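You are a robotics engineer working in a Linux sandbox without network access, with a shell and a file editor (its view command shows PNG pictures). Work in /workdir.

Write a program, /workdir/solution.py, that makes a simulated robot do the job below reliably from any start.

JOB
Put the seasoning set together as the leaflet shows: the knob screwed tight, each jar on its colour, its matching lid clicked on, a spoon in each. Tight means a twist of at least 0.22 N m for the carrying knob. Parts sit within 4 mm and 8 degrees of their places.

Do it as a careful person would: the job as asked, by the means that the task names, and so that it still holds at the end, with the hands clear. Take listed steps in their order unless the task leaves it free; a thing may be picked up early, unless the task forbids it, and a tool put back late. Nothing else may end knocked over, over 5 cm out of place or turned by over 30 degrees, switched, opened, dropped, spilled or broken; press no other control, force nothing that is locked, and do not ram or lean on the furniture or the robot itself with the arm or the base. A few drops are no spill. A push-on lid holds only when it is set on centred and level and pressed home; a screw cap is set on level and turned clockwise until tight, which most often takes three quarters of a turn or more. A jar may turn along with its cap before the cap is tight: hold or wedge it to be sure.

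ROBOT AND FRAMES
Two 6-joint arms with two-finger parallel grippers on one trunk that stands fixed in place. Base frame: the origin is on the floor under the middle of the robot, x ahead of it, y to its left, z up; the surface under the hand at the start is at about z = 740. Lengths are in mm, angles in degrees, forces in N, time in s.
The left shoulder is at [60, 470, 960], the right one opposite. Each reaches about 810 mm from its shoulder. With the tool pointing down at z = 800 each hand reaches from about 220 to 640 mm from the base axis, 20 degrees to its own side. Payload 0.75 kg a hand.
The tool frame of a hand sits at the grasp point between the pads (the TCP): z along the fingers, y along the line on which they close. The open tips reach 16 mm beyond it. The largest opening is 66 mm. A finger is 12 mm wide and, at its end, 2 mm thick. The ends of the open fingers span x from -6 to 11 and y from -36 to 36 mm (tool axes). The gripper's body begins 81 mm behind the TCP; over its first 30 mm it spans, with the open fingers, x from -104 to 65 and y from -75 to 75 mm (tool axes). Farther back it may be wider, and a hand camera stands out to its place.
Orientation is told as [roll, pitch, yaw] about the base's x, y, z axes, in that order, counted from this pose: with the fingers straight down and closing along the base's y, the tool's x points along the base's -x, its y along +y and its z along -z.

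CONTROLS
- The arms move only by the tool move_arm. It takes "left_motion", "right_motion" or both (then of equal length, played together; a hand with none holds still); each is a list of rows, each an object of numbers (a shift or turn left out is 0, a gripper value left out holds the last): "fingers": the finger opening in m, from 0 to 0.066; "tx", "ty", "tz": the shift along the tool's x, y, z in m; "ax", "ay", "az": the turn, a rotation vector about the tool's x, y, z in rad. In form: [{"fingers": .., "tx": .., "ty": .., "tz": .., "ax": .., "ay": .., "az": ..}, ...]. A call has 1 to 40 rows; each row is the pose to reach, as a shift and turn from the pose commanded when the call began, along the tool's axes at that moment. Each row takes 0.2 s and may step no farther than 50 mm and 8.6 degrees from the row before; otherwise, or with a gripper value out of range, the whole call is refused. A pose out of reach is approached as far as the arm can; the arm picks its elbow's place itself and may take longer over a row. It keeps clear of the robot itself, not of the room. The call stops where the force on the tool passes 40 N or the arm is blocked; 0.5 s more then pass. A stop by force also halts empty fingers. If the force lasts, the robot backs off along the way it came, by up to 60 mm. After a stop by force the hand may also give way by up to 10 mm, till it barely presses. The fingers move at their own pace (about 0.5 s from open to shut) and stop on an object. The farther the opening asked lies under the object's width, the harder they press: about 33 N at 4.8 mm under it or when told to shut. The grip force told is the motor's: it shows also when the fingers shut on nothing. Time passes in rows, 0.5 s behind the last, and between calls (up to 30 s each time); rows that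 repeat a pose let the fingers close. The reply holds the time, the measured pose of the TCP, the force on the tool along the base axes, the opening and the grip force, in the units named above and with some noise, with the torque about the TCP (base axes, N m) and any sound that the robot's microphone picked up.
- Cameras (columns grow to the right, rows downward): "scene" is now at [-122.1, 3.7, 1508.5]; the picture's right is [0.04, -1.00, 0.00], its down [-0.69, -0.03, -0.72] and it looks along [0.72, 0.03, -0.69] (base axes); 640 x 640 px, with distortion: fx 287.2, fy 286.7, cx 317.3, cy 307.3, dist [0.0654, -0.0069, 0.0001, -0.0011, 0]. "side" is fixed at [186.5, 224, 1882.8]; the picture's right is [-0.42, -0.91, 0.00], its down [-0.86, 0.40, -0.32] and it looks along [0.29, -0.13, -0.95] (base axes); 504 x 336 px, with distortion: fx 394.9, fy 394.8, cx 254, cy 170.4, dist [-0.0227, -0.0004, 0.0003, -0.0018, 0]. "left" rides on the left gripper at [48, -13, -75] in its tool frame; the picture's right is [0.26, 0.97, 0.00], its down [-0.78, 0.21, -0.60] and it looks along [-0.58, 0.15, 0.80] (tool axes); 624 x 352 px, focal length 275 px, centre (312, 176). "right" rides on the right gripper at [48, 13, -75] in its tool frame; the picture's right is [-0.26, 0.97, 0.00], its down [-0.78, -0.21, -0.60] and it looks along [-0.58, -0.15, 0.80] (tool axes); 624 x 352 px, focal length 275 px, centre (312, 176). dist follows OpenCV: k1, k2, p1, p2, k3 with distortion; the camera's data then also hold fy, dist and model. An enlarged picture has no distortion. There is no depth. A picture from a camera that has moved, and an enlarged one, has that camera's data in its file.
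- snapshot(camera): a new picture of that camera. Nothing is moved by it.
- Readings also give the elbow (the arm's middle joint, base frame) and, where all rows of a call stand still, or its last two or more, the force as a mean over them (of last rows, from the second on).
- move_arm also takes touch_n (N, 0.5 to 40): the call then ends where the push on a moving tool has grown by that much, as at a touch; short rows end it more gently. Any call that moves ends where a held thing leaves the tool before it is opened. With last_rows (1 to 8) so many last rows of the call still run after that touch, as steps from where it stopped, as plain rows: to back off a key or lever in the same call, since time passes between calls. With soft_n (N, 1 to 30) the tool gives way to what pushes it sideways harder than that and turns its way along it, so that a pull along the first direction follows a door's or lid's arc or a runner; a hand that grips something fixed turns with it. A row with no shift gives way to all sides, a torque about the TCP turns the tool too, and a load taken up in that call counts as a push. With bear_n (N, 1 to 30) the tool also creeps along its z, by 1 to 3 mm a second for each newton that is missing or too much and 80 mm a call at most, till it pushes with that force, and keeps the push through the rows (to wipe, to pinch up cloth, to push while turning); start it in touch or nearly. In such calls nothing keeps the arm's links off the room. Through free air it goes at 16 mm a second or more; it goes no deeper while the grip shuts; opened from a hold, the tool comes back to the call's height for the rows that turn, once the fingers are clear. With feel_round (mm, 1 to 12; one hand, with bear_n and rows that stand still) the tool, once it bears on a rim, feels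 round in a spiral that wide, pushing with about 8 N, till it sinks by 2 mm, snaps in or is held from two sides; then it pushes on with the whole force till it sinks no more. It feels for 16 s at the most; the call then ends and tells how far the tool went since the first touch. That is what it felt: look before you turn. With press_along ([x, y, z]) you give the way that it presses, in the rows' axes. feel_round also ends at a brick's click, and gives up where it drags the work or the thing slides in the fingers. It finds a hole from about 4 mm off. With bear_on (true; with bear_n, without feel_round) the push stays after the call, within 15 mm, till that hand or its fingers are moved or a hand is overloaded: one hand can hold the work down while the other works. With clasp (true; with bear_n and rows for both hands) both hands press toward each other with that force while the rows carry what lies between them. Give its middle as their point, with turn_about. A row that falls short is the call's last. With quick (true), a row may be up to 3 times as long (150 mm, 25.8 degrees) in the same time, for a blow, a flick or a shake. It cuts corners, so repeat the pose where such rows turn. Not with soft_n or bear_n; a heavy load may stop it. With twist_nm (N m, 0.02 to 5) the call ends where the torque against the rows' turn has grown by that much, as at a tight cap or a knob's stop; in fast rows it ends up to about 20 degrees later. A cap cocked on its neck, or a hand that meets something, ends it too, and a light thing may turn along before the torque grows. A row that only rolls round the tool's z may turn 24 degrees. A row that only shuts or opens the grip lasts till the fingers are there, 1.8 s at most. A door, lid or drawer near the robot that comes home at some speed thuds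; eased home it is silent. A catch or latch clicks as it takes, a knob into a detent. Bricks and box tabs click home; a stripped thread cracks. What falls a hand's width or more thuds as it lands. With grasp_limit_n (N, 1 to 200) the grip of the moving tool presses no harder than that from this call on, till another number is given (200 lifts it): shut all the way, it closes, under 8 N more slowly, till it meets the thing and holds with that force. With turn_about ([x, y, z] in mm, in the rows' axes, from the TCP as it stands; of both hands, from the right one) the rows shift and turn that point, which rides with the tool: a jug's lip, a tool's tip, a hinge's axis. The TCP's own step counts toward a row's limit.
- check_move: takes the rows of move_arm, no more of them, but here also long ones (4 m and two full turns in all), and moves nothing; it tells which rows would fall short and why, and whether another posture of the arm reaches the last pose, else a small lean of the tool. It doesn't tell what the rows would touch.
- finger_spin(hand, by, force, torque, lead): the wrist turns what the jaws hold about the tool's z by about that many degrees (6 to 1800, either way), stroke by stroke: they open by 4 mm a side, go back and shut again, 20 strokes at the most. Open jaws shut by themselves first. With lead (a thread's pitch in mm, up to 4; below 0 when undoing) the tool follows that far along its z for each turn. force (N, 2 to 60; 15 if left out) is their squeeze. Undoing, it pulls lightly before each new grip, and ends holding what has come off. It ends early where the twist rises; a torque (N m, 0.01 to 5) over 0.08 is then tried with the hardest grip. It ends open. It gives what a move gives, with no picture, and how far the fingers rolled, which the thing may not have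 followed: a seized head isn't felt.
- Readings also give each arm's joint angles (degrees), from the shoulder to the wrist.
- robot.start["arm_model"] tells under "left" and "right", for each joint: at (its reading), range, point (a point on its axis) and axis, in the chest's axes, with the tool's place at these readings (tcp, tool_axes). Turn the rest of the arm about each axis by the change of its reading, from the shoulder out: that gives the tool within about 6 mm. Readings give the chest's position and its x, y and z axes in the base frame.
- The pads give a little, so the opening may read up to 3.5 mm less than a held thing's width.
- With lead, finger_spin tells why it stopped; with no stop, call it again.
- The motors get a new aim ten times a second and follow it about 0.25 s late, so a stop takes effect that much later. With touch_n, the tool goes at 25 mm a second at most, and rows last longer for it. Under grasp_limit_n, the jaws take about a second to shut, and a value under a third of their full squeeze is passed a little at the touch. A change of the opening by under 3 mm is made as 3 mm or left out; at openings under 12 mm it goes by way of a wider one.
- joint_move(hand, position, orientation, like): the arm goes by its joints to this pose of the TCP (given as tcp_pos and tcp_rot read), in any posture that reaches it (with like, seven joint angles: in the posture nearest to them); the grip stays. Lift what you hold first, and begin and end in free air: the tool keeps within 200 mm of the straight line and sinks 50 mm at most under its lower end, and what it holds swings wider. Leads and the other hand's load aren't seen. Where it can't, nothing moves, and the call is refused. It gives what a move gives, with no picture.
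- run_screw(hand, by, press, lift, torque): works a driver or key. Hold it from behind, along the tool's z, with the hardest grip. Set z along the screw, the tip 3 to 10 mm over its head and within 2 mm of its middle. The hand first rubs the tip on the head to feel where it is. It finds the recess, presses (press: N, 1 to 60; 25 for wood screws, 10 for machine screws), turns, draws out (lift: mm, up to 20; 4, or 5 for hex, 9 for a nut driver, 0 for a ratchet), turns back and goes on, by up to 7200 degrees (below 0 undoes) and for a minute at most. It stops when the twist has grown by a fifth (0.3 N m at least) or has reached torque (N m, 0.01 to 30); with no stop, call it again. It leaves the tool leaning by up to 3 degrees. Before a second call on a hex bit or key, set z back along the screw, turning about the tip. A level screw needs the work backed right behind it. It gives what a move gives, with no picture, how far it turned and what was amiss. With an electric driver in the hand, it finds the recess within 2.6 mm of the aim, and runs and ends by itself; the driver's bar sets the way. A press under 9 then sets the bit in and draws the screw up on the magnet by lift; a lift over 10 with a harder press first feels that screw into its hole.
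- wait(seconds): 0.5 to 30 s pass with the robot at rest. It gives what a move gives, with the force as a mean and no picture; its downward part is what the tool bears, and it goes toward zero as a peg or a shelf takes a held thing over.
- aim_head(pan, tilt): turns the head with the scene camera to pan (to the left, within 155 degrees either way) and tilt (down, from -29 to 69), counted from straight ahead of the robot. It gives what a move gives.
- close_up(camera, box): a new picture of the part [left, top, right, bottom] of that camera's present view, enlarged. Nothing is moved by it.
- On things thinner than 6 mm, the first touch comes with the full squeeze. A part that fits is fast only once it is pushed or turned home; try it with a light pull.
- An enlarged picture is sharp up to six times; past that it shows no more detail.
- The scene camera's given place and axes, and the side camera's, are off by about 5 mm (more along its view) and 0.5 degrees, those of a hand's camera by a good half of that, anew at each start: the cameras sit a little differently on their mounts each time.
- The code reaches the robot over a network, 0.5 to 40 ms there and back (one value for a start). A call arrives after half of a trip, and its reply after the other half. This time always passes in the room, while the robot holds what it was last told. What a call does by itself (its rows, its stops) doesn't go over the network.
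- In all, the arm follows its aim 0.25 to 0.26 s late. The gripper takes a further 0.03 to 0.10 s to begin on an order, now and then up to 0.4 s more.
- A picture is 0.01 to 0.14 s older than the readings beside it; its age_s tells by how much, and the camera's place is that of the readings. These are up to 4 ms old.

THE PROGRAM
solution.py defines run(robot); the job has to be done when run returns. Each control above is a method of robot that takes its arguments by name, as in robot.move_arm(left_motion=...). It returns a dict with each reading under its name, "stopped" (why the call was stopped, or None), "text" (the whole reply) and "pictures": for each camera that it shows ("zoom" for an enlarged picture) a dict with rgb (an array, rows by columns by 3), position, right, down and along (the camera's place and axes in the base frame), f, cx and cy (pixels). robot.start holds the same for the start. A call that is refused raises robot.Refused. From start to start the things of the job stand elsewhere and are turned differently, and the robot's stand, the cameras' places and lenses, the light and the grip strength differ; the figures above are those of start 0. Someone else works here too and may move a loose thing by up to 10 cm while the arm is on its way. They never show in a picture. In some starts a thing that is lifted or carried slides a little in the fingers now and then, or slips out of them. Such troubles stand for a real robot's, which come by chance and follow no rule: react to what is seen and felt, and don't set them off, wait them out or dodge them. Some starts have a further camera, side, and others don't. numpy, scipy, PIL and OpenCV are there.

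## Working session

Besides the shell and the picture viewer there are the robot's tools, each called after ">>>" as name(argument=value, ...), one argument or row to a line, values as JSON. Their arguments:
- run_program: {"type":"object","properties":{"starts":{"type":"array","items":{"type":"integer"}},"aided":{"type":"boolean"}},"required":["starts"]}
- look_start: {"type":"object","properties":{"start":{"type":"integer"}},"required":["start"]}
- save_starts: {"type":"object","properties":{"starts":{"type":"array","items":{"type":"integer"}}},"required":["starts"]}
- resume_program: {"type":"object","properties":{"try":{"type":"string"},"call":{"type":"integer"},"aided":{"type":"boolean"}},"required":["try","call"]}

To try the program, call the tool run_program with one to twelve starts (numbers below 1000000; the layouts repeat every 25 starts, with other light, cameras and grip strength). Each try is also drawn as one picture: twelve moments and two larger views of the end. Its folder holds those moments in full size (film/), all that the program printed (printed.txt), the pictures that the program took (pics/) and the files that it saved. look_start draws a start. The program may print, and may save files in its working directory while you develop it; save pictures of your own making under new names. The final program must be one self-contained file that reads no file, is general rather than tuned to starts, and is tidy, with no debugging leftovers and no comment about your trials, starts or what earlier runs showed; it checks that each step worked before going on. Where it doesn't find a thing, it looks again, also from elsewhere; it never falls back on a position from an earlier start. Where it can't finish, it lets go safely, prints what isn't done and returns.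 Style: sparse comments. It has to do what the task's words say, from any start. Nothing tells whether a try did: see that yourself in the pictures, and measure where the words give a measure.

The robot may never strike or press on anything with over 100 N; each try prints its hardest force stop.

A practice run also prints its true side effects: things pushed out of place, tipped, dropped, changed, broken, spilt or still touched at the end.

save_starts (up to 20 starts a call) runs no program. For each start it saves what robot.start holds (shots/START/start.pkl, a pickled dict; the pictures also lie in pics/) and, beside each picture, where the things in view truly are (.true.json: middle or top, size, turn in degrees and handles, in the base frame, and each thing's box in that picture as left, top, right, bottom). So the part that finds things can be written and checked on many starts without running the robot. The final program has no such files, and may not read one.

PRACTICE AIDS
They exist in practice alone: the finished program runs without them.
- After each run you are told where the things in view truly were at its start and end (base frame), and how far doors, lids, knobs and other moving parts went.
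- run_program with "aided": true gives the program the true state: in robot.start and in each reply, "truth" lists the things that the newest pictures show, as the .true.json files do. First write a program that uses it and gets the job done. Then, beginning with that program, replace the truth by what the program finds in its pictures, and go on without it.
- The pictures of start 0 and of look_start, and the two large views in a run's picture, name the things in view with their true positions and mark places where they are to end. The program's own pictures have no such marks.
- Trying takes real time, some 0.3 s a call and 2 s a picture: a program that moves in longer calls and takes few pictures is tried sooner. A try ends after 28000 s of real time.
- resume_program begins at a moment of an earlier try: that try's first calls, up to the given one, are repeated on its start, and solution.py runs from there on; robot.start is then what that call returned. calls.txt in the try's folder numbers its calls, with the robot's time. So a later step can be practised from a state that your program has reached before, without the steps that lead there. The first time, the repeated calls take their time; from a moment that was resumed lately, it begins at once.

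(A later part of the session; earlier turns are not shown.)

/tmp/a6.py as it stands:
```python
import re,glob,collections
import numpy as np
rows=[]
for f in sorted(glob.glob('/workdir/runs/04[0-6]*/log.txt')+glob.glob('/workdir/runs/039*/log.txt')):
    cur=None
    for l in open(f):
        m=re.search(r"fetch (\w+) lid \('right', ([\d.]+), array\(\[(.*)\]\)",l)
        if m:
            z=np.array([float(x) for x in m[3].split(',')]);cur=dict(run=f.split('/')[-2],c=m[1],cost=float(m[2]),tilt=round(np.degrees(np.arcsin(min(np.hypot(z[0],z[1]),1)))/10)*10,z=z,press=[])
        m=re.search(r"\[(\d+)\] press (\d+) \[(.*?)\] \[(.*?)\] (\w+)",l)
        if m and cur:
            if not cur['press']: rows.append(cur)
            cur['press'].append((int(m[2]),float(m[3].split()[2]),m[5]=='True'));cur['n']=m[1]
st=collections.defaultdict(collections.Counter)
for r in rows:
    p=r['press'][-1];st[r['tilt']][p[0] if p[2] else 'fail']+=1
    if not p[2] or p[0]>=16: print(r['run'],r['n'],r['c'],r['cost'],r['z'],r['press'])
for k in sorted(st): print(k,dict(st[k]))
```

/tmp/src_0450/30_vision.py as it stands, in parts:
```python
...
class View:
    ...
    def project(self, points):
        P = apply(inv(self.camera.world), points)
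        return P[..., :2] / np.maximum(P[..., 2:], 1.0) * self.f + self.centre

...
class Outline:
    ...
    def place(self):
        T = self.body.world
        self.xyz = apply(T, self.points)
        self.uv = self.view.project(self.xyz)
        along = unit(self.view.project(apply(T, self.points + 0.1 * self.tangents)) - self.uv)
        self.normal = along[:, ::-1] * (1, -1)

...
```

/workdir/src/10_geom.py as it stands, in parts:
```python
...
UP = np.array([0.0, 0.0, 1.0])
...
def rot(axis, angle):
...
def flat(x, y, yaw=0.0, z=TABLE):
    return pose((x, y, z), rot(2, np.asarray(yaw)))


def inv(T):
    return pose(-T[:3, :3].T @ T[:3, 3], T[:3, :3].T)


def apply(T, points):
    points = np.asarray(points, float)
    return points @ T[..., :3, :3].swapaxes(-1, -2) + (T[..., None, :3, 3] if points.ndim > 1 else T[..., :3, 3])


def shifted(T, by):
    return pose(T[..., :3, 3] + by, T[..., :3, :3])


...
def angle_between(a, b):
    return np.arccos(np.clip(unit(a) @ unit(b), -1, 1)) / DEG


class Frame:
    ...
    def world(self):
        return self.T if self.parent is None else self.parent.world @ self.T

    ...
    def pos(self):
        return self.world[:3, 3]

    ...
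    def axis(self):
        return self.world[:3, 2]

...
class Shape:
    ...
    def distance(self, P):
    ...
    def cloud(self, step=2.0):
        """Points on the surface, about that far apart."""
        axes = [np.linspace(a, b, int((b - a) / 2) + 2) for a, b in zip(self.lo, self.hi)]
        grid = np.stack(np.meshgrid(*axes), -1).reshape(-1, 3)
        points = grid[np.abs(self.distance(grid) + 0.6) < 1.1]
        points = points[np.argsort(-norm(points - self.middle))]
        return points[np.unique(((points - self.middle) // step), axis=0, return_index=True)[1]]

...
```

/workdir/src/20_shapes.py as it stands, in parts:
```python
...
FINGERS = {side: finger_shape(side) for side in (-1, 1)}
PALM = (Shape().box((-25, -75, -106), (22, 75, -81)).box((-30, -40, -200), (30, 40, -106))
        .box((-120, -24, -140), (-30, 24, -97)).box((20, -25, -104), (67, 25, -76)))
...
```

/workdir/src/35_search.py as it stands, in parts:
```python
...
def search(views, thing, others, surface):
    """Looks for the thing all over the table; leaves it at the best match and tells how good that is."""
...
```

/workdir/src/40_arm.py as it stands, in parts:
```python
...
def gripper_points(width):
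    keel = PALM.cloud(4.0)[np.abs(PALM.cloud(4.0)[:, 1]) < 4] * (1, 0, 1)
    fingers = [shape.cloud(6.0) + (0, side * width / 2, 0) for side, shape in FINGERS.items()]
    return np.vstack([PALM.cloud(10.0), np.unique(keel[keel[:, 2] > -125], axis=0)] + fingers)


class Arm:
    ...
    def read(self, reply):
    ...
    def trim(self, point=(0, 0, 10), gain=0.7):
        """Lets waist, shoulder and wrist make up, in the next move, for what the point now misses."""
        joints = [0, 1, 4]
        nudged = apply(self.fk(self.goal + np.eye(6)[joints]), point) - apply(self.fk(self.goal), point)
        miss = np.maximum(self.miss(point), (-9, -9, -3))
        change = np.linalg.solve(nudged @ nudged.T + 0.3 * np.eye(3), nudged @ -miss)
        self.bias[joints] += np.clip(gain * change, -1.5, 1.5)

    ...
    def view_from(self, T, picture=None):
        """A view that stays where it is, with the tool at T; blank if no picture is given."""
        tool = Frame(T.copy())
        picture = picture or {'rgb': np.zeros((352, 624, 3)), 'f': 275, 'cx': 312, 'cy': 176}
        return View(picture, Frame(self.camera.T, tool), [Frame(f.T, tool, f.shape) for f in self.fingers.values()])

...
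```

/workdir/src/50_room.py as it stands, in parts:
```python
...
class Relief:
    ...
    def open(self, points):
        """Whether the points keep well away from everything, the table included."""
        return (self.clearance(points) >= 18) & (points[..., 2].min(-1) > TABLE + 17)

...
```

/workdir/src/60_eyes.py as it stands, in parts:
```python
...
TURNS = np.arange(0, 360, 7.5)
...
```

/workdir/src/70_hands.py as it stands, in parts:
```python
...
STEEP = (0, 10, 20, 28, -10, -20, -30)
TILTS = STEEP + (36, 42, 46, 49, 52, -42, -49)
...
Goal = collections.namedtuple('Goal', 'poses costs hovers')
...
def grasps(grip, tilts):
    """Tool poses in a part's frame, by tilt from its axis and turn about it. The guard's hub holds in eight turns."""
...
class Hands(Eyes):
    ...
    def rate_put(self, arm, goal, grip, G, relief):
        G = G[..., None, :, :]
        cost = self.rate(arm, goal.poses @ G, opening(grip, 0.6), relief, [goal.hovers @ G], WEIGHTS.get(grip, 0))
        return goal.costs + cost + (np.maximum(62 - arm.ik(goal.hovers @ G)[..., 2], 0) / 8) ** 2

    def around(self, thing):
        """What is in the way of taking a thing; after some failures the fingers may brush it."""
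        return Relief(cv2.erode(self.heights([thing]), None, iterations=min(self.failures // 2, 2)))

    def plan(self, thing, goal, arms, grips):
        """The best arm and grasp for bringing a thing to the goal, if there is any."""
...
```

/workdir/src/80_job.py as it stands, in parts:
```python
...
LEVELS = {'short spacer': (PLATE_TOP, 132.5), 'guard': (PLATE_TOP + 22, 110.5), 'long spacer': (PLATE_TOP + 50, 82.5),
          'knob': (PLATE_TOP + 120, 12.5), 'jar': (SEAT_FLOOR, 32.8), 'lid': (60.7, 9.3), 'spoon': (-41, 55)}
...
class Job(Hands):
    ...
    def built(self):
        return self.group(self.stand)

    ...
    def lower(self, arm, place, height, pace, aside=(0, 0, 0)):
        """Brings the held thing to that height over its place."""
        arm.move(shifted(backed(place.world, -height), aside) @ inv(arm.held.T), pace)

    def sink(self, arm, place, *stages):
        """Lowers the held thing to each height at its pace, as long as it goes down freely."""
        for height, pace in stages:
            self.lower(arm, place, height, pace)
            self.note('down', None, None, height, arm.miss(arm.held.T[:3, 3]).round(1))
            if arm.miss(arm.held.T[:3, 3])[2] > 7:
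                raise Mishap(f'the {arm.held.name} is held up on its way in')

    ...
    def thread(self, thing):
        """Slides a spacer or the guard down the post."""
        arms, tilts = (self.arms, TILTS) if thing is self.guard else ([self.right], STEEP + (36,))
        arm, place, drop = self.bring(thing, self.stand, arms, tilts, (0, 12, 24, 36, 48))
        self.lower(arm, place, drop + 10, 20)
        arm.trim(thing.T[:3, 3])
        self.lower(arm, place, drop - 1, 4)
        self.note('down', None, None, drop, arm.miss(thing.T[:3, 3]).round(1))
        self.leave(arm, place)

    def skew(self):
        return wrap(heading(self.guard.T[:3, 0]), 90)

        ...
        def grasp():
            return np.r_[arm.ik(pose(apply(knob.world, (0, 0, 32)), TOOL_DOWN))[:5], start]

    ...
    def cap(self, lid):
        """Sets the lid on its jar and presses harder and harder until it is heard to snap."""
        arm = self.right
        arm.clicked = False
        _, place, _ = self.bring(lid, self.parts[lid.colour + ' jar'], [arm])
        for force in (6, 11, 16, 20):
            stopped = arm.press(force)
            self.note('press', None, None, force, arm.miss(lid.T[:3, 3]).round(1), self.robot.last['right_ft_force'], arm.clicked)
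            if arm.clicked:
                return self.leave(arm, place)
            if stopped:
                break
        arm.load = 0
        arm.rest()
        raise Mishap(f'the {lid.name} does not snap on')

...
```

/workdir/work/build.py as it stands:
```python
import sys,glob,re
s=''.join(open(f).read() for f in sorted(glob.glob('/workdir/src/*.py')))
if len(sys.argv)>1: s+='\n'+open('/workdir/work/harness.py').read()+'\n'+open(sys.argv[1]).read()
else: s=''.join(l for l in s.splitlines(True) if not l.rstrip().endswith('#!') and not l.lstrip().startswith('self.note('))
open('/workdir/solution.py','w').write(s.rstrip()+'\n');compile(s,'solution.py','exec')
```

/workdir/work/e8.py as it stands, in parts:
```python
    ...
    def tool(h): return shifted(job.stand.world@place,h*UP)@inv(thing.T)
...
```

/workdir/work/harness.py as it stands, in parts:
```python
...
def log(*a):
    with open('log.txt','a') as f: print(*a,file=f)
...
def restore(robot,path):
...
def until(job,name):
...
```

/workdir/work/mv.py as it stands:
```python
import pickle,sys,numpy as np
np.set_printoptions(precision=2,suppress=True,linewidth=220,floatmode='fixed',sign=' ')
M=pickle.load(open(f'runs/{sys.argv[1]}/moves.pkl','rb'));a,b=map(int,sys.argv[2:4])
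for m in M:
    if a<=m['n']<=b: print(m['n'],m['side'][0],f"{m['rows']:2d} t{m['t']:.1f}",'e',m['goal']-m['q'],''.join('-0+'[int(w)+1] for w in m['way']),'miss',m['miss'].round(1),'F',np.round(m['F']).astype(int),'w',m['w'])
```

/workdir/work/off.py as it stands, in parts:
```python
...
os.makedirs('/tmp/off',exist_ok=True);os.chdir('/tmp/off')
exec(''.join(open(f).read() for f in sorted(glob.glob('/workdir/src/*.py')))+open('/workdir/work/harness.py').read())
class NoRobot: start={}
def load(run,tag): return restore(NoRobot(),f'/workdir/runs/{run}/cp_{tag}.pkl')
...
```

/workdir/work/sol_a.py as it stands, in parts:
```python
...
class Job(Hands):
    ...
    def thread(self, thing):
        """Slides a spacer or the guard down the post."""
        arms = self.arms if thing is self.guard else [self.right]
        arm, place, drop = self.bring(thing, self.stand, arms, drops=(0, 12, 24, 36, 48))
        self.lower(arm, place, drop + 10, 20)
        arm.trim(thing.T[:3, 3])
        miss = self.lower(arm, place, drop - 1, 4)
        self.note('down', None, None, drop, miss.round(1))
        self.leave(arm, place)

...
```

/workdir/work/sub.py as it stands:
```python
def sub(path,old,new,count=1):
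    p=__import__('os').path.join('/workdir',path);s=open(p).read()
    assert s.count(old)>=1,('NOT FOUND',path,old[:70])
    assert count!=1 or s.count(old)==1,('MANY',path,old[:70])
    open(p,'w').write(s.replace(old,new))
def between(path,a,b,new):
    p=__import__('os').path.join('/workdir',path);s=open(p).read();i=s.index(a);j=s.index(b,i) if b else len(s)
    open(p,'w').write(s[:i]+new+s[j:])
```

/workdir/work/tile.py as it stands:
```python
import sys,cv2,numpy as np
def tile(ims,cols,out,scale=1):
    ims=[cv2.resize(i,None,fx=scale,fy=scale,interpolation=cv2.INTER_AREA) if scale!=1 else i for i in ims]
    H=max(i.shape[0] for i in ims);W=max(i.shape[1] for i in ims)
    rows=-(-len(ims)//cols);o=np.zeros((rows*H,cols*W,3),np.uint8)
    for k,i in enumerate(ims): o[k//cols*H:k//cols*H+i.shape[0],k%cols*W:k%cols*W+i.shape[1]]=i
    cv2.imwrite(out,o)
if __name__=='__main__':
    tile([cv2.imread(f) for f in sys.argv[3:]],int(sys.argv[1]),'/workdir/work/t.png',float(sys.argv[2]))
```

```bash
cd /workdir && cat >> /tmp/a6.py <<'EOF'
print(sorted((r['cost'],r['tilt'],r['press'][-1][0] if r['press'][-1][2] else 'F') for r in rows if r['cost']>5.5))
EOF
python3 /tmp/a6.py | tail -1; cat > /tmp/a7.py <<'EOF'
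exec(open('/workdir/work/off.py').read())
for run,tag in (('046_start83','rec1'),('046_start83','rec2'),('046_start82','rec2')):
    job=load(run,tag);arm=job.right;lid=arm.held
    print(run,lid.name,'lid',lid.pos.round(1),lid.axis.round(3),'place',lid.place.pos.round(1),'tool',arm.tool.T[:3,:].round(2).tolist())
    print(' in hand',lid.T[:3,:].round(2).tolist())
    for b in arm.body:
        pts=apply(b.world,b.shape.cloud(2.0))
        ds={t.name:t.shape.distance(apply(inv(t.world),pts)) for t in job.built()}
        print('  ',{k:(round(float(d.min()),1),apply(inv(arm.tool.T),pts[d.argmin()]).round().tolist()) for k,d in ds.items() if d.min()<15})
EOF
python3 /tmp/a7.py; python3 work/tile.py 2 1 runs/046_start83/n0583_5.jpg runs/046_start83/n0583_6.jpg runs/046_start82/n0547_*.jpg
```

```text
[(5.6, 10, 6), (5.6, 10, 11), (5.6, 10, 11), (5.6, 10, 11), (5.7, 20, 6), (5.8, 10, 6), (5.8, 10, 6), (5.9, 0, 11), (5.9, 10, 11), (5.9, 30, 11), (6.4, 0, 6), (6.8, 10, 11), (6.9, 10, 'F'), (6.9, 20, 6), (6.9, 30, 6), (7.0, 10, 'F'), (7.0, 30, 11), (7.1, 10, 'F'), (7.2, 10, 'F'), (7.2, 10, 'F'), (7.3, 0, 11), (7.3, 10, 11), (7.7, 10, 6), (7.8, 0, 6), (8.4, 10, 6), (9.2, 30, 6)]
046_start83 blue lid lid [437.3 -59.8 815. ] [-0.01 -0.    1.  ] place [436.2 -60.6 812.1] tool [[0.45, 0.88, 0.11, 434.77], [0.87, -0.47, 0.17, -64.09], [0.2, 0.01, -0.98, 833.3]]
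 in hand [[-0.38, -0.91, 0.2, 1.14], [-0.92, 0.38, 0.0, -0.04], [-0.08, -0.18, -0.98, 18.89]]
   {'knob': (0.5, [-25.0, -16.0, -82.0])}
   {'stand': (12.9, [-30.0, -25.0, -57.0]), 'blue jar': (2.2, [1.0, -25.0, 16.0]), 'knob': (1.4, [-26.0, -25.0, -67.0]), 'long spacer': (10.1, [-30.0, -25.0, -57.0])}
   {'blue jar': (3.3, [1.0, 25.0, 14.0])}
046_start83 blue lid lid [437.  -59.1 815.1] [-0.01 -0.    1.  ] place [438.  -60.2 812.2] tool [[0.45, 0.89, 0.1, 434.57], [0.87, -0.46, 0.18, -63.5], [0.21, 0.01, -0.98, 833.3]]
 in hand [[-0.49, -0.85, 0.2, 1.13], [-0.87, 0.5, 0.0, -0.06], [-0.1, -0.17, -0.98, 18.89]]
   {'knob': (0.6, [-25.0, -16.0, -82.0])}
   {'stand': (13.2, [-30.0, -26.0, -57.0]), 'blue jar': (4.3, [1.0, -26.0, 16.0]), 'knob': (1.8, [-26.0, -26.0, -67.0]), 'long spacer': (10.3, [-30.0, -26.0, -57.0])}
   {'blue jar': (1.7, [1.0, 26.0, 14.0])}
046_start82 red lid lid [421.7 -53.9 815.3] [-0.02 -0.    1.  ] place [421.9 -54.5 813.5] tool [[0.23, 0.97, 0.05, 420.48], [0.96, -0.23, 0.19, -58.35], [0.19, 0.01, -0.98, 832.79]]
 in hand [[-0.97, -0.13, 0.19, 1.12], [-0.13, 0.99, -0.01, 0.02], [-0.18, -0.03, -0.98, 18.09]]
   {'knob': (1.2, [-25.0, -18.0, -82.0])}
   {'stand': (12.7, [-30.0, -25.0, -57.0]), 'red jar': (3.0, [1.0, -25.0, 12.0]), 'knob': (1.5, [-26.0, -25.0, -67.0]), 'long spacer': (9.6, [-30.0, -25.0, -57.0])}
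   {'red jar': (2.5, [1.0, 25.0, 16.0])}
```

View /workdir/work/t.png

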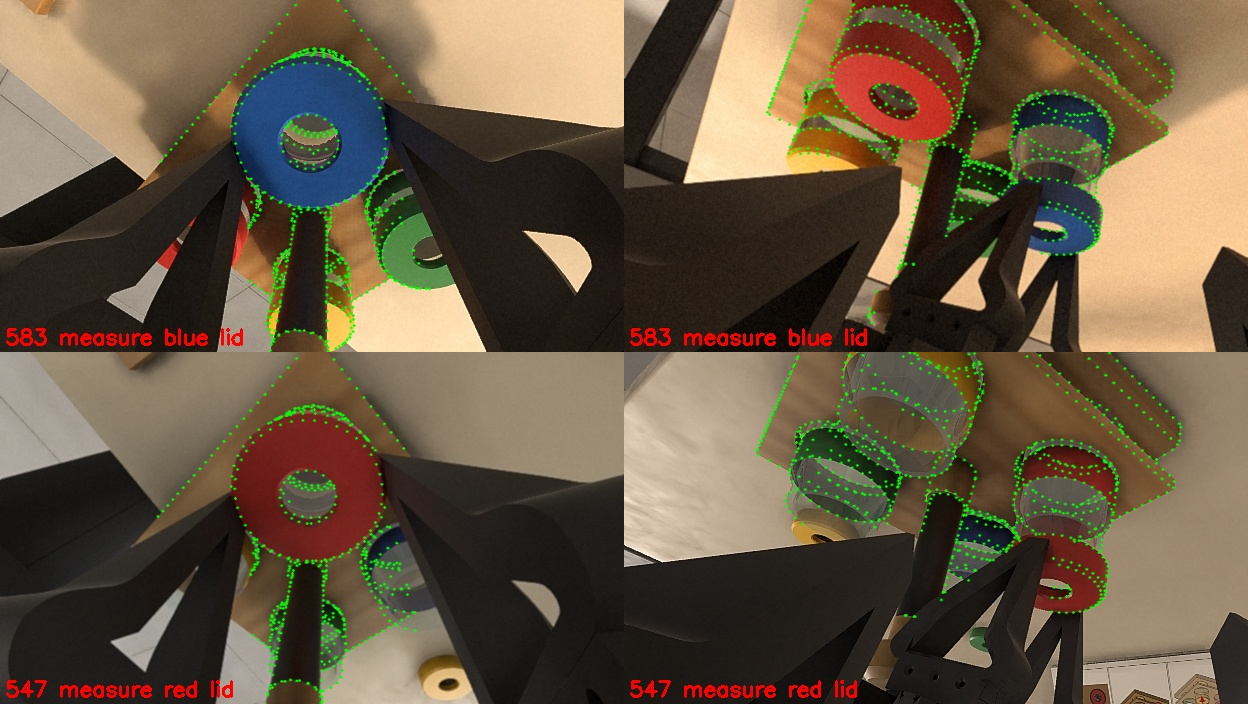

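```bash
cd /workdir && cat > /tmp/ed52.py <<'EOF'
import sys
sys.path.insert(0,'/workdir/work')
from sub import *
S='/workdir/src/'
sub(S+'40_arm.py',"""    fingers = [shape.cloud(6.0) + (0, side * width / 2, 0) for side, shape in FINGERS.items()]
    return np.vstack([PALM.cloud(10.0), np.unique(keel[keel[:, 2] > -125], axis=0)] + fingers)
""","""    rim = list(itertools.product((-25, 22), range(-75, 76, 10), [-81]))
    fingers = [shape.cloud(6.0) + (0, side * width / 2, 0) for side, shape in FINGERS.items()]
    return np.vstack([PALM.cloud(10.0), np.unique(keel[keel[:, 2] > -125], axis=0), rim] + fingers)
""")
sub(S+'80_job.py',"""self.parts[lid.colour + ' jar'], [arm])""","""self.parts[lid.colour + ' jar'], [arm], drops=(-4,))""")
EOF
python3 /tmp/ed52.py; cat > /tmp/a8.py <<'EOF'
exec(open('/workdir/work/off.py').read())
print(len(gripper_points(60)))
def goal_for(job,thing,carrier,drops):
    level,entry=LEVELS[thing.kind]
    spot = rot(2, job.skew() / 2)[:2, :2] @ job.seats[thing.colour] if thing.kind == 'jar' else (0, 0)
    turn,drop=np.array(list(itertools.product(TURNS,drops)),float).T
    poses=carrier.world@flat(*spot,turn,level)
    return Goal(shifted(poses,np.outer(drop,UP)),drop/12,shifted(poses,(entry+28)*UP))
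for run in ('046_start83','046_start82','042_start57','041_start55','046_start76','046_start79','043_start75'):
  for tag,c in (('blue_jar','red'),('red_lid','yellow'),('yellow_lid','green'),('green_lid','blue')):
    job=load(run,tag);arm=job.right;lid=job.parts[c+' lid'];job.failures=0;res=[]
    for d in (0,-4):
        goal=goal_for(job,lid,job.parts[c+' jar'],(d,))
        p=job.plan(lid,goal,[arm],{'lid':STEEP})
        if not p: res.append(None);continue
        i=np.argmin(job.rate_put(arm,goal,'lid',p.grasp,job.around(lid)))
        T=shifted(goal.poses[i],-d*UP)@p.grasp;k=job.parts['knob']
        pts=apply(T,np.vstack([PALM.cloud(2.0)]+[s.cloud(2.0)+(0,side*26,0) for side,s in FINGERS.items()]))
        res.append((round(float(p.cost),1),round(float(angle_between(p.grasp[:3,2],-UP))),round(float(k.shape.distance(apply(inv(k.world),pts)).min()),1)))
    print(run,c,res)
job=load('046_start81','yellow_jar');j=job.parts['green jar'];job.failures=0
p=job.plan(j,goal_for(job,j,job.stand,(0,)),[job.right],{'jar':STEEP});T=j.world@p.grasp;print(p.cost,T.round(2),apply(T,gripper_points(66))[lambda:0] if 0 else '')
EOF
python3 /tmp/a8.py
```

```text
1775
046_start83 red [(3.0, 10, 30.2), (5.1, 10, 5.2)]
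046_start83 yellow [(2.0, 0, 18.6), (4.7, 0, 18.6)]
046_start83 green [(5.4, 10, 5.4), (5.1, 10, 5.4)]
046_start83 blue [(8.2, 0, 4.9), (7.8, 0, 4.9)]
046_start82 red [(7.1, 0, 7.7), (6.8, 0, 7.7)]
046_start82 yellow [(2.6, 10, 8.4), (4.9, 10, 9.5)]
046_start82 green [(5.5, 20, 35.1), (5.1, 20, 35.1)]
046_start82 blue [(3.2, 20, 18.5), (4.9, 10, 7.4)]
042_start57 red [(7.7, 0, 8.1), (7.3, 0, 8.1)]
042_start57 yellow [(2.9, 20, 23.6), (4.8, 10, 5.8)]
042_start57 green [(5.5, 20, 38.3), (5.1, 20, 38.3)]
042_start57 blue [(5.2, 10, 9.8), (4.9, 10, 9.8)]
041_start55 red [(5.0, 0, 18.6), (4.7, 0, 18.6)]
041_start55 yellow [(3.2, 20, 19.1), (4.8, 10, 4.9)]
041_start55 green [(7.2, 0, 7.7), (6.9, 0, 7.7)]
041_start55 blue [(3.3, 20, 22.3), (5.1, 10, 4.8)]
046_start76 red [(2.4, 0, 11.4), (4.7, 0, 4.9)]
046_start76 yellow [(5.6, 10, 7.7), (5.3, 10, 7.7)]
046_start76 green [(3.0, 20, 19.0), (5.2, 10, 7.8)]
046_start76 blue [(3.0, 28, 14.9), (4.7, 0, 7.6)]
046_start79 red [(3.0, 20, 10.8), (4.7, 0, 4.7)]
046_start79 yellow [(3.8, 20, 18.4), (4.7, 0, 4.7)]
046_start79 green [(6.9, 30, 32.5), (7.1, 28, 8.6)]
046_start79 blue [(3.0, 20, 18.9), (5.1, 10, 7.4)]
043_start75 red [(2.5, 10, 8.5), (4.8, 10, 6.0)]
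043_start75 yellow [(4.8, 30, 36.6), (4.7, 0, 11.4)]
043_start75 green [(2.9, 20, 18.7), (5.0, 10, 5.7)]
043_start75 blue [(7.8, 0, 4.8), (7.5, 0, 4.8)]
3.7283660173650217 [[   0.94   -0.     -0.34  206.14]
 [  -0.     -1.      0.   -208.24]
 [  -0.34    0.     -0.94  803.54]
 [   0.      0.      0.      1.  ]] 
```

```bash
cd /workdir && python3 - <<'EOF'
import sys
sys.path.insert(0,'/workdir/work')
from sub import *
sub('/workdir/src/80_job.py',""", [arm], drops=(-4,))""",""", [arm])""")
EOF
sed -n '/== guard/,/== long_spacer/p' runs/046_start78/log.txt | cut -c1-200 | head -60; sed -n 1,30p runs/046_start82/log.txt | cut -c1-160 | tail -14
```

```text
== guard call 202 t=340.1 real=393 incalls=282
[202] fetch long spacer ('right', 4.4, array([ 0.15,  0.57, -0.81]))
[206] sight long spacer 0.87 [ 0.5  2.4 -0.2]
[208] sight long spacer 0.9 [ 0.3  0.2 -0.3]
[211] gripped long spacer 15.8 [4.4 1.4 4.1]
[213] hold long spacer 0.91 [-1.  -0.9  1.  -0.   1.   0. ] [1.08 0.93]
[215] hold long spacer 0.9 [-0.8 -1.2  0.4 -0.3  0.6  0. ] [1.08 0.9 ]
[215] watch 0.83 0.83 19
[218] measure long spacer 0.0 0.0 0.89 [ 1.8 -4.2 -0.3 -0.3  0.3 -0.2]
[218] measure long spacer 0.78 0.91 0.85 [ 1.8 -4.2 -0.3 -0.3  0.3 -0.2]
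[219] stage 16 [ 0.7 -0.2  0.9]
[220] stage 10 [-0.4  0.  -0.2]
[222] measure long spacer 0.0 0.0 0.91 [ 2.7 -0.4 -1.9  0.2 -0.   0.2]
[222] measure long spacer 0.78 0.9 0.97 [ 2.7 -0.4 -1.9  0.2 -0.   0.2]
[223] stage 5 [ 0.3 -0.4 -0.2]
[224] in [0.8 2.9 6.2]
[225] work [1.8 3.6 6.5]
[226] work [-0.4  4.2  5.8]
[227] work [3.  2.8 6.2]
[228] work [-2.1  4.9  5.5]
[229] work [3.6 1.7 6. ]
[232] measure long spacer 0.0 0.0 0.9 [ 3.2 -4.9 -1.9 -3.2 -0.8 -0.1]
[232] measure long spacer 0.78 0.92 1.0 [ 3.2 -4.9 -1.9 -3.2 -0.8 -0.1]
[233] stage 16 [-1.   0.1 -1.7]
[234] stage 10 [-0.2  0.8  1.2]
[236] measure long spacer 0.0 0.0 0.86 [ 0.9 -0.1 -3.3 -0.1 -0.4  0.1]
[236] measure long spacer 0.76 0.9 0.94 [ 0.9 -0.1 -3.3 -0.1 -0.4  0.1]
[237] stage 5 [ 0.6  0.2 -0.2]
[238] in [-1.1  2.2  1. ]
[240] down 0.0 [ 4.8  9.  15.2]
[244] inspect long spacer 0.15 0.93 0.0 0.0 [-0.2 -0.1 -0.2  0.1 -0.3  0. ]
[247] inspect long spacer 0.62 0.81 0.38 0.38 [ 3.7  2.9  2.4 -1.8 -1.5 -0. ]
[249] inspect long spacer 0.7 0.79 0.36 0.36 [-2.3 -1.1  1.5 -2.8 -5.5  0. ]
** FAILED Mishap('the long spacer is not in its place')
** recover
== rec2 call 249 t=407.7 real=448 incalls=335
[252] inspect long spacer 0.69 0.88 0.44 0.44 [ 1.3  4.5  1.7 -0.6 -1.1  0. ]
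[254] inspect long spacer 0.73 0.82 0.29 0.29 [-2.8  4.  -0.5 -0.8  0.   0. ]
[254] landing long spacer [0.54 0.32]
[263] found long spacer 0.81 [373. -46. 793.]
[267] examine long spacer 0.89 0.67 [375. -46. 789.] [-0.44  0.9  -0.06]
[267] examine long spacer 0.17 0.67 [375. -46. 789.] [-0.44  0.9  -0.06]
[267] fetch long spacer None
[267] relocate long spacer right long spacer foot 61.6
[269] sight long spacer 0.85 [0.2 0.2 0. ]
[272] sight long spacer 0.95 [-0.4 -2.2 -2.3]
[275] gripped long spacer 15.8 [-1.2 -0.5  2.6]
[277] hold long spacer 0.98 [-0.8  0.3 -0.4 -0.6 -0.1  0. ] [1.16 0.94]
[277] handover long spacer 4.0 [[0.21, 0.79, -0.57], [420.0, 60.0, 1060.0]] [ 0.59 -0.57 -0.57] [-0.  0. -1.]
[279] hold long spacer 1.0 [-0.4 -0.1  0.3  0.2 -0.3  0. ] [1.18 1.  ]
[282] take long spacer 0.64 0.59 0.83 [-0.4  0.2 -1.1  0.2 -0.1  0.6]
[284] take long spacer 0.69 0.67 0.86 [-0.7  0.6 -1.4 -0.  -0.2  0.4]
[287] gripped long spacer 15.8 [-0.7 -0.2 -0.5]
[292] hold long spacer 0.94 [ 0.4 -0.7  0.4 -0.2 -0.4  0. ] [1.12 0.95]
[294] hold long spacer 0.95 [ 0.  -0.   0.   0.1 -0.2  0. ] [1.13 0.97]
[298] fetch long spacer ('right', 2.0, array([ 0., -0., -1.]))
[302] sight long spacer 0.64 [-1.   0.6 -0.4]
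[304] sight long spacer 0.71 [ 0.3 -0.  -1. ]
[307] gripped long spacer 16.7 [ 0.2 -0.1  0.7]
[309] hold long spacer 0.93 [0.  0.3 0.4 1.2 0.4 0. ] [1.1  0.93]
[14] found spoon 0.75 [362. 261. 755.]
[14] found spoon 0.75 [402. 371. 755.]
[14] found spoon 0.65 [304. 154. 755.]
[14] found short spacer 0.61 [428.  77. 751.]
[18] calibrate
[20] calibrate
[22] calibrate 0.0 0.99 0.92 0.0 0.95
[24] calibrate 0.91 0.94 0.52
[26] calibrate 0.76 0.94 0.83 0.75 0.65 0.66 0.55 0.59 0.4 0.48 0.0 0.0 0.52 0.76 0.0
[28] calibrate 0.73 0.89 0.83 0.94 0.65 0.0 0.39 0.5 0.0 0.29 0.0 0.63
[30] calibrate 0.77 0.98 0.95 0.92 0.83 0.69 0.0 0.61 0.0 0.0 0.69 0.75 0.8 0.39
   true stand [ 541. -107.  180.] est [ 540.3 -174.2]
[34] calibrate 0.32
   true stand [542. -85. 179.] est [ 540.3 -174.2]
```

```bash
cd /workdir && cat > /tmp/a9.py <<'EOF'
import re,glob,collections
import numpy as np
R=collections.defaultdict(list)
for f in sorted(glob.glob('/workdir/runs/04[0-6]*/log.txt')+glob.glob('/workdir/runs/03[6-9]*/log.txt')):
    L=open(f).read().splitlines();kind=None
    for i,l in enumerate(L):
        m=re.search(r"fetch (short spacer|guard|long spacer|\w+ jar|\w+ lid|knob|spoon) (.*)",l)
        if m: kind=m[1];how=m[2];ins=0
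        if re.search(r"\] in \[",l): ins+=1
        m=re.search(r"\[(\d+)\] down ([\d.]+) \[(.*?)\]",l)
        if m and kind in('short spacer','guard','long spacer'):
            miss=np.array([float(x) for x in m[3].split()])
            nxt=next((x for x in L[i+1:] if x.startswith(('==','**'))),'')
            R[kind].append((miss,ins))
            if miss[2]>4 or np.hypot(*miss[:2])>4 or 'FAIL' in nxt or ins>1: print(f.split('/')[-2],m[1],kind,m[2],miss,ins,how[:60],nxt[:50])
for k,v in R.items(): print(k,len(v),np.percentile([m[0][2] for m in v],[10,50,90]),collections.Counter(m[1] for m in v))
EOF
python3 /tmp/a9.py; python3 work/tile.py 2 1 runs/046_start78/n0236_*.jpg runs/046_start78/n0244_*.jpg runs/046_start78/n0222_*.jpg
```

```text
036_start28 168 short spacer 12.0 [0.6 0.1 6.3] 1 ('right', 3.9, array([-0.04,  0.34, -0.94])) == short_spacer call 172 t=259.9 real=316 incalls=
036_start29 177 short spacer 12.0 [1.  0.8 6.7] 1 ('right', 4.2, array([-0.09,  0.33, -0.94])) == short_spacer call 181 t=282.1 real=341 incalls=
036_start33 198 short spacer 12.0 [0.2 0.7 4.8] 1 ('right', 3.5, array([-0.17,  0.3 , -0.94])) == short_spacer call 202 t=315.6 real=371 incalls=
046_start78 240 long spacer 0.0 [ 4.8  9.  15.2] 2 ('right', 4.4, array([ 0.15,  0.57, -0.81])) ** FAILED Mishap('the long spacer is not in its pl
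short spacer 42 [-0.79  0.15  1.89] Counter({1: 42})
guard 42 [0.4  1.1  1.97] Counter({1: 42})
long spacer 43 [0.8  1.2  1.58] Counter({1: 42, 2: 1})
```

View /workdir/work/t.png

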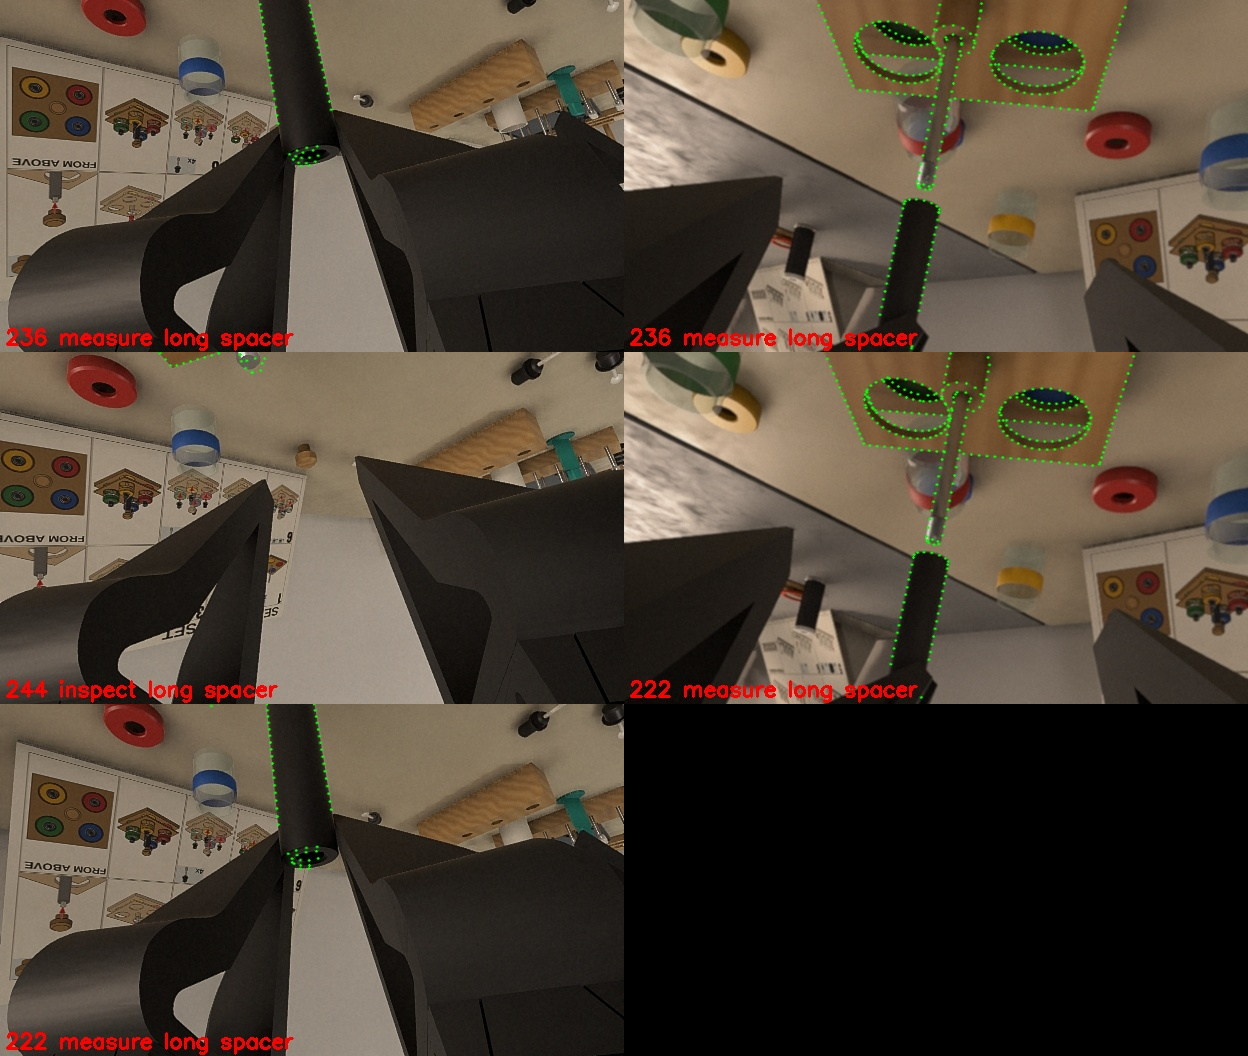

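```bash
cd /workdir && cat > /tmp/a10.py <<'EOF'
exec(open('/workdir/work/off.py').read())
job=load('046_start78','guard');arm=job.right
for kind in ('long spacer','short spacer'):
  for t in (-30,-20,-10,0,10,20,28,36):
    G=grasps(kind,(t,))[0,0];v=arm.view_from(G)
    print(kind,t,v.project(np.array([[0,0,0],[0,0,-10],[0,0,-40],[0,0,-95.]])).round().tolist())
EOF
python3 /tmp/a10.py; grep -h "fetch long spacer" runs/04[0-6]*/log.txt runs/03[6-9]*/log.txt | sed 's/.*fetch//' | sort | awk '{print $NF}' | sort | uniq -c
```

```text
long spacer -30 [[326.0, 141.0], [327.0, 141.0], [330.0, 141.0], [334.0, 141.0]]
long spacer -20 [[321.0, 122.0], [322.0, 120.0], [325.0, 116.0], [327.0, 110.0]]
long spacer -10 [[317.0, 103.0], [317.0, 99.0], [318.0, 90.0], [320.0, 78.0]]
long spacer 0 [[312.0, 83.0], [312.0, 77.0], [312.0, 62.0], [312.0, 44.0]]
long spacer 10 [[306.0, 63.0], [306.0, 54.0], [304.0, 33.0], [302.0, 5.0]]
long spacer 20 [[300.0, 42.0], [299.0, 30.0], [296.0, 1.0], [291.0, -40.0]]
long spacer 28 [[295.0, 25.0], [293.0, 10.0], [288.0, -28.0], [280.0, -82.0]]
long spacer 36 [[289.0, 7.0], [286.0, -11.0], [278.0, -60.0], [266.0, -133.0]]
short spacer -30 [[317.0, 139.0], [319.0, 139.0], [325.0, 139.0], [331.0, 139.0]]
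short spacer -20 [[315.0, 133.0], [317.0, 129.0], [321.0, 122.0], [325.0, 113.0]]
short spacer -10 [[313.0, 126.0], [314.0, 119.0], [316.0, 104.0], [319.0, 86.0]]
short spacer 0 [[312.0, 120.0], [312.0, 109.0], [312.0, 85.0], [312.0, 57.0]]
short spacer 10 [[310.0, 114.0], [309.0, 100.0], [307.0, 66.0], [304.0, 26.0]]
short spacer 20 [[308.0, 109.0], [306.0, 91.0], [301.0, 47.0], [295.0, -8.0]]
short spacer 28 [[307.0, 105.0], [304.0, 84.0], [296.0, 32.0], [286.0, -39.0]]
short spacer 36 [[305.0, 101.0], [302.0, 78.0], [291.0, 16.0], [276.0, -74.0]]
      3 -0.81]))
     17 -0.98]))
     23 -1.]))
     21 None
```

```bash
cd /workdir && cat > /tmp/ed53.py <<'EOF'
import sys
sys.path.insert(0,'/workdir/work')
from sub import *
S='/workdir/src/'
sub(S+'80_job.py',"""        arms, tilts = (self.arms, TILTS) if thing is self.guard else ([self.right], STEEP + (36,))
""","""        arms = self.arms if thing is self.guard else [self.right]
        tilts = {'guard': TILTS, 'short spacer': STEEP + (36,), 'long spacer': (0, 10, 20, -10, -20, -30)}[thing.kind]
""")
sub(S+'80_job.py',"""        self.lower(arm, place, drop + 10, 20)
        arm.trim(thing.T[:3, 3])
        self.lower(arm, place, drop - 1, 4)
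""","""        self.sink(arm, place, (drop + 10, 20), play=10)
        arm.trim(thing.T[:3, 3])
        self.sink(arm, place, (drop - 1, 4), play=10)
""")
sub(S+'80_job.py',"def sink(self, arm, place, *stages):","def sink(self, arm, place, *stages, play=7):")
sub(S+'80_job.py',"            if arm.miss(arm.held.T[:3, 3])[2] > 7:","            if arm.miss(arm.held.T[:3, 3])[2] > play:")
EOF
python3 /tmp/ed53.py; sed -n '/def thread/,/def skew/p' src/80_job.py; cat > work/e20.py <<'EOF'
def experiment(robot):
    job=restore(robot,'/workdir/runs/046_start81/cp_yellow_jar.pkl');until(job,'red lid')
EOF
sed -n '/^def until/,$p' work/harness.py; python3 work/build.py work/e20.py
```

```text
    def thread(self, thing):
        """Slides a spacer or the guard down the post."""
        arms = self.arms if thing is self.guard else [self.right]
        tilts = {'guard': TILTS, 'short spacer': STEEP + (36,), 'long spacer': (0, 10, 20, -10, -20, -30)}[thing.kind]
        arm, place, drop = self.bring(thing, self.stand, arms, tilts, (0, 12, 24, 36, 48))
        self.sink(arm, place, (drop + 10, 20), play=10)
        arm.trim(thing.T[:3, 3])
        self.sink(arm, place, (drop - 1, 4), play=10)
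        self.note('down', None, None, drop, arm.miss(thing.T[:3, 3]).round(1))
        self.leave(arm, place)

    def skew(self):
def until(job,name):
    steps=job.steps
    class Done(Exception): pass
    def st():
        r=steps()
        if r[0][0]==name: raise Done
        return r
    job.__class__.steps_=job.__class__.steps
    Job.steps=lambda self: st()
    try: job.assemble()
    except Done: pass
    finally: Job.steps=Job.steps_
def true_of(job,name):
    job.robot.snapshot(camera='scene')
    return [(*map(round,t['centre']),t['yaw'],t.get('tilt')) for t in job.robot.truth if name in t['name']]
```

>>> resume_program(
  try="046_start81",
  call=449,
  aided=true,
)

```text
start 81: the program ran to its end; ended at 1664 s after 908 calls; force stops 0; side effects: none; picture: runs/049_start81/film.png
truly, at the start (base frame, mm): seasoning stand base middle [386.0, 18.0, 815.0], turned -99.0 degrees; short spacer middle [302.0, 465.0, 751.0], turned -164.0 degrees; jar guard middle [434.0, 224.0, 754.0], turned -92.0 degrees; long spacer middle [262.0, -26.0, 775.0], turned -119.0 degrees; red spoon jar middle [563.0, -55.0, 775.0], turned -53.0 degrees; stopper spoon middle [618.0, 374.0, 756.0], turned 32.0 degrees; yellow spoon jar middle [359.0, -125.0, 775.0], turned -168.0 degrees; stopper spoon middle [400.0, 481.0, 755.0], turned -115.0 degrees; green spoon jar middle [210.0, -210.0, 775.0], turned -173.0 degrees; stopper spoon middle [578.0, 267.0, 756.0], turned -161.0 degrees; blue spoon jar middle [422.0, -259.0, 775.0], turned -114.0 degrees; stopper spoon middle [489.0, 466.0, 756.0], turned 81.0 degrees; carrying knob middle [510.0, -130.0, 756.0], turned 150.0 degrees; red jar lid middle [307.0, -264.0, 747.0], turned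 -65.0 degrees; yellow jar lid middle [394.0, -354.0, 747.0], turned -2.0 degrees; green jar lid middle [295.0, -383.0, 747.0], turned -95.0 degrees
truly, at the end (base frame, mm): seasoning stand base middle [373.0, -107.0, 815.0], turned -136.0 degrees; short spacer middle [373.0, -108.0, 769.0], turned 66.0 degrees; jar guard middle [374.0, -108.0, 794.0], turned 134.0 degrees; long spacer middle [373.0, -108.0, 843.0], turned 170.0 degrees; red spoon jar middle [373.0, -48.0, 788.0], turned -129.0 degrees; stopper spoon middle [618.0, 374.0, 756.0], turned 32.0 degrees; yellow spoon jar middle [312.0, -107.0, 788.0], turned 176.0 degrees; stopper spoon middle [400.0, 481.0, 755.0], turned -115.0 degrees; green spoon jar middle [215.0, -292.0, 766.0], turned -176.0 degrees; stopper spoon middle [578.0, 267.0, 756.0], turned -161.0 degrees; blue spoon jar middle [422.0, -259.0, 775.0], turned -114.0 degrees; stopper spoon middle [489.0, 466.0, 756.0], turned 81.0 degrees; carrying knob middle [373.0, -107.0, 894.0], turned 60.0 degrees; red jar lid middle [514.0, -373.0, 747.0], turned -66.0 degrees; yellow jar lid middle [394.0, -354.0, 747.0], turned -2.0 degrees; green jar lid middle [328.0, -287.0, 747.0], turned 156.0 degrees
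[460] STOP stopped in row 4 (right hand): the held thing left the tool; the commanded pose is now the
Trouble with green jar: the right arm did not get through: stopped in row 4 (right hand): the held thing left the tool; the commanded pose is now the measured one.
  [461] Trouble with green jar: there is no good way to take the green jar.
  [565] Trouble with green jar: there is no good way to take the green jar.
  [664] Trouble with green jar: there is no good way to take the green jar.
  [763] Trouble with green jar: there is no good way to take the green jar.
  [862] Trouble with green jar: there is no good way to take the green jar.
  [961] Trouble with green jar: there is no good way to take the green jar.
  [1060] Trouble with green jar: there is no good way to take the green jar.
  [1159] Trouble with green jar: there is no good way to take the green jar.
  [1258] Trouble with green jar: there is no good way to take the green jar.
```

```bash
cd /workdir && head -60 runs/049_start81/log.txt | cut -c1-200; python3 work/mv.py 049_start81 455 462
```

```text
   true stand [ 373. -107. -136.] est [ 369.9 -108. ]
[449] fetch green jar ('right', 3.7, array([-0.34,  0.  , -0.94]))
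[452] sight green jar 0.68 [-2.4 -1.9 -0.7]
[454] sight green jar 0.73 [ 0.4 -0.3  0.4]
[457] gripped green jar 50.9 [-0.4 -0.  -0.2]
[459] hold green jar 0.7 [ 0.8  0.2  0.7  0.1 -0.2 -0. ] [0.87 0.7 ]
[460] STOP stopped in row 4 (right hand): the held thing left the tool; the commanded pose is now the measured one
** FAILED Mishap('the right arm did not get through: stopped in row 4 (right hand): the held thing left the tool; the commanded pose is now the measured one')
** recover
== rec1 call 461 t=739.8 real=490 incalls=12
[471] found green jar 0.65 [ 211. -294.  765.]
[475] examine green jar 0.68 0.57 [ 210. -291.  763.] [ 0.07 -1.    0.01]
[475] examine green jar 0.28 0.57 [ 210. -291.  763.] [ 0.07 -1.    0.01]
[475] fetch green jar None
[475] relocate red lid right lid 1.5
[477] sight red lid 0.77 [0.7 0.8 0.3]
[479] sight red lid 0.84 [-0.5 -0.1 -0. ]
[482] gripped red lid 51.3 [0.1 0.3 0.1]
[484] hold red lid 0.93 [-0.3 -0.2  0.2  0.   0.   0. ] [1.11 0.94]
[486] hold red lid 0.94 [ 0. -0.  0.  0.  0. -0.] [1.12 0.94]
[490] fetch green jar None
[490] relocate red lid right lid 1.6
[492] sight red lid 0.89 [-0.   0.1  0.2]
[494] sight red lid 0.91 [ 0.2 -0.1  0.1]
[497] gripped red lid 51.1 [-1.3 -0.5  0. ]
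[499] hold red lid 0.92 [-0.4 -0.1  0.4 -0.1 -0.6 -0. ] [1.09 0.92]
[501] hold red lid 0.94 [-0.  -0.   0.  -0.1  0.1 -0. ] [1.11 0.93]
[505] fetch green jar None
[505] relocate green lid right lid 1.1
[507] sight green lid 0.72 [0.4 0.9 0.3]
[509] sight green lid 0.88 [-0.5 -1.1 -0.2]
[512] gripped green lid 51.1 [-0.6  0.   0.4]
[514] hold green lid 0.94 [ 0.2  0.2  1.4  0.1 -0.1 -0. ] [1.12 0.94]
[516] hold green lid 0.93 [-0.  -0.   0.1 -0.1  0.  -0. ] [1.11 0.92]
[520] fetch green jar None
[520] relocate green lid right lid 1.6
[522] sight green lid 0.71 [0.8 0.4 0.3]
[524] sight green lid 0.86 [-0.7 -0.4 -0.2]
[527] gripped green lid 51.1 [-0.7  0.7 -0.7]
[529] hold green lid 0.93 [-0.2 -0.1  0.3  0.2 -0.2 -0. ] [1.11 0.94]
[531] hold green lid 0.95 [-0. -0.  0.  0. -0. -0.] [1.13 0.94]
[535] fetch green jar None
[535] relocate green lid right lid 1.0
[537] sight green lid 0.81 [0.3 0.  0.7]
[539] sight green lid 0.88 [-0.   0.1 -0.5]
[542] gripped green lid 51.1 [-0.3 -0.4  0.3]
[544] hold green lid 0.94 [ 0.   0.   0.1  0.2 -0.3 -0. ] [1.12 0.94]
[546] hold green lid 0.92 [-0.  0. -0.  0. -0.  0.] [1.1  0.92]
[550] fetch green jar None
[550] relocate green lid right lid 1.7
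[552] sight green lid 0.68 [1.2 0.5 0.3]
[554] sight green lid 0.87 [-0.7 -0.6 -0.1]
[557] gripped green lid 51.1 [-0.9  0.  -0.8]
[559] hold green lid 0.92 [-0.2 -0.2 -0.1  0.3 -0.2  0. ] [1.09 0.92]
[561] hold green lid 0.94 [ 0.   0.  -0.   0.1 -0.1 -0. ] [1.12 0.94]
** FAILED Mishap('there is no good way to take the green jar')
** recover
== rec2 call 565 t=858.0 real=590 incalls=94
[574] fetch green jar None
[574] relocate green lid right lid 1.3
455 r  4 t733.7 e [ 0.09  0.04 -0.13 -0.14  0.25  0.09] ++++-- miss [ 0.30 -0.00 -0.30] F [ 2  2  5] w 65.5
456 r  1 t735.1 e [ 0.18 -0.05 -0.16 -0.32  0.21  0.23] ++++-- miss [ 0.00 -0.30 -0.70] F [ 2  2  4] w 50.9
457 r  1 t735.8 e [ 0.18 -0.05 -0.16 -0.32  0.21  0.23] ++++-- miss [ 0.00 -0.30 -0.70] F [ 2  2  7] w 50.9
458 r  3 t737.0 e [-0.16  0.15 -0.28  0.00  0.48 -0.11] +---++ miss [-0.50  0.20 -0.50] F [-1  0 -8] w 50.9
460 r 40 t739.1 e [ 0.00  0.00  0.00  0.00  0.00  0.00] -+++-- miss [ 0.00  0.00  0.00] F [-1 -1  0] w 0.0
462 r 21 t744.8 e [-12.27  -3.76  -0.53  -2.87   1.89  20.17] ----++ miss [ 24.00  61.60 -19.70] F [ 1 -1 -5] w 66.1
```

```bash
cd /workdir && sed -n '/    def relocate/,/    def make_sure_of/p' src/70_hands.py
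```

```text
    def relocate(self, thing, user, depth=0):
        """Puts the thing where the user can take it easily, standing it up if it has fallen over."""
        for _ in range(3):
            self.make_sure_of(thing)
            goals = {arm: self.free_places(thing, arm, user) for arm in self.arms}
            grips = SPOON_GRIPS if thing.kind == 'spoon' else {thing.kind: TILTS}
            plans = [p for arm, goal in goals.items() if (p := self.plan(thing, goal, [arm], grips))]
            fallen = not thing.upright and thing.kind != 'spoon'
            if fallen and (p := self.plan(thing, None, self.arms, {thing.kind + ' foot': UNDER})):
                plans.append(p._replace(cost=p.cost + 20))
            if not plans:
                break
            plan = min(plans, key=lambda p: p.cost)
            self.note('relocate', None, None, thing.name, plan.arm.side, plan.grip, round(plan.cost, 1))
            if self.pick(thing, plan):
                arm = plan.arm if plan.grip in grips else self.hand_over(plan.arm, goals[plan.arm.other])
                return self.set_down(arm, goals[arm])
        near = [t for t in self.others(thing)
                if t.parent is None and t.kind not in PERIODS and norm(t.middle - thing.middle) < 130]
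        if depth or not near or not self.failures:
            thing.doubtful = True
            raise Mishap(f'the {thing.name} cannot be taken where it is')
        other = min(near, key=lambda t: self.varied(norm(t.middle - thing.middle) / 10 - t.shape.hi[2] / 10))
        self.relocate(other, min(self.arms, key=lambda a: a.radial(other.pos)), 1)

    def make_sure_of(self, thing):
```

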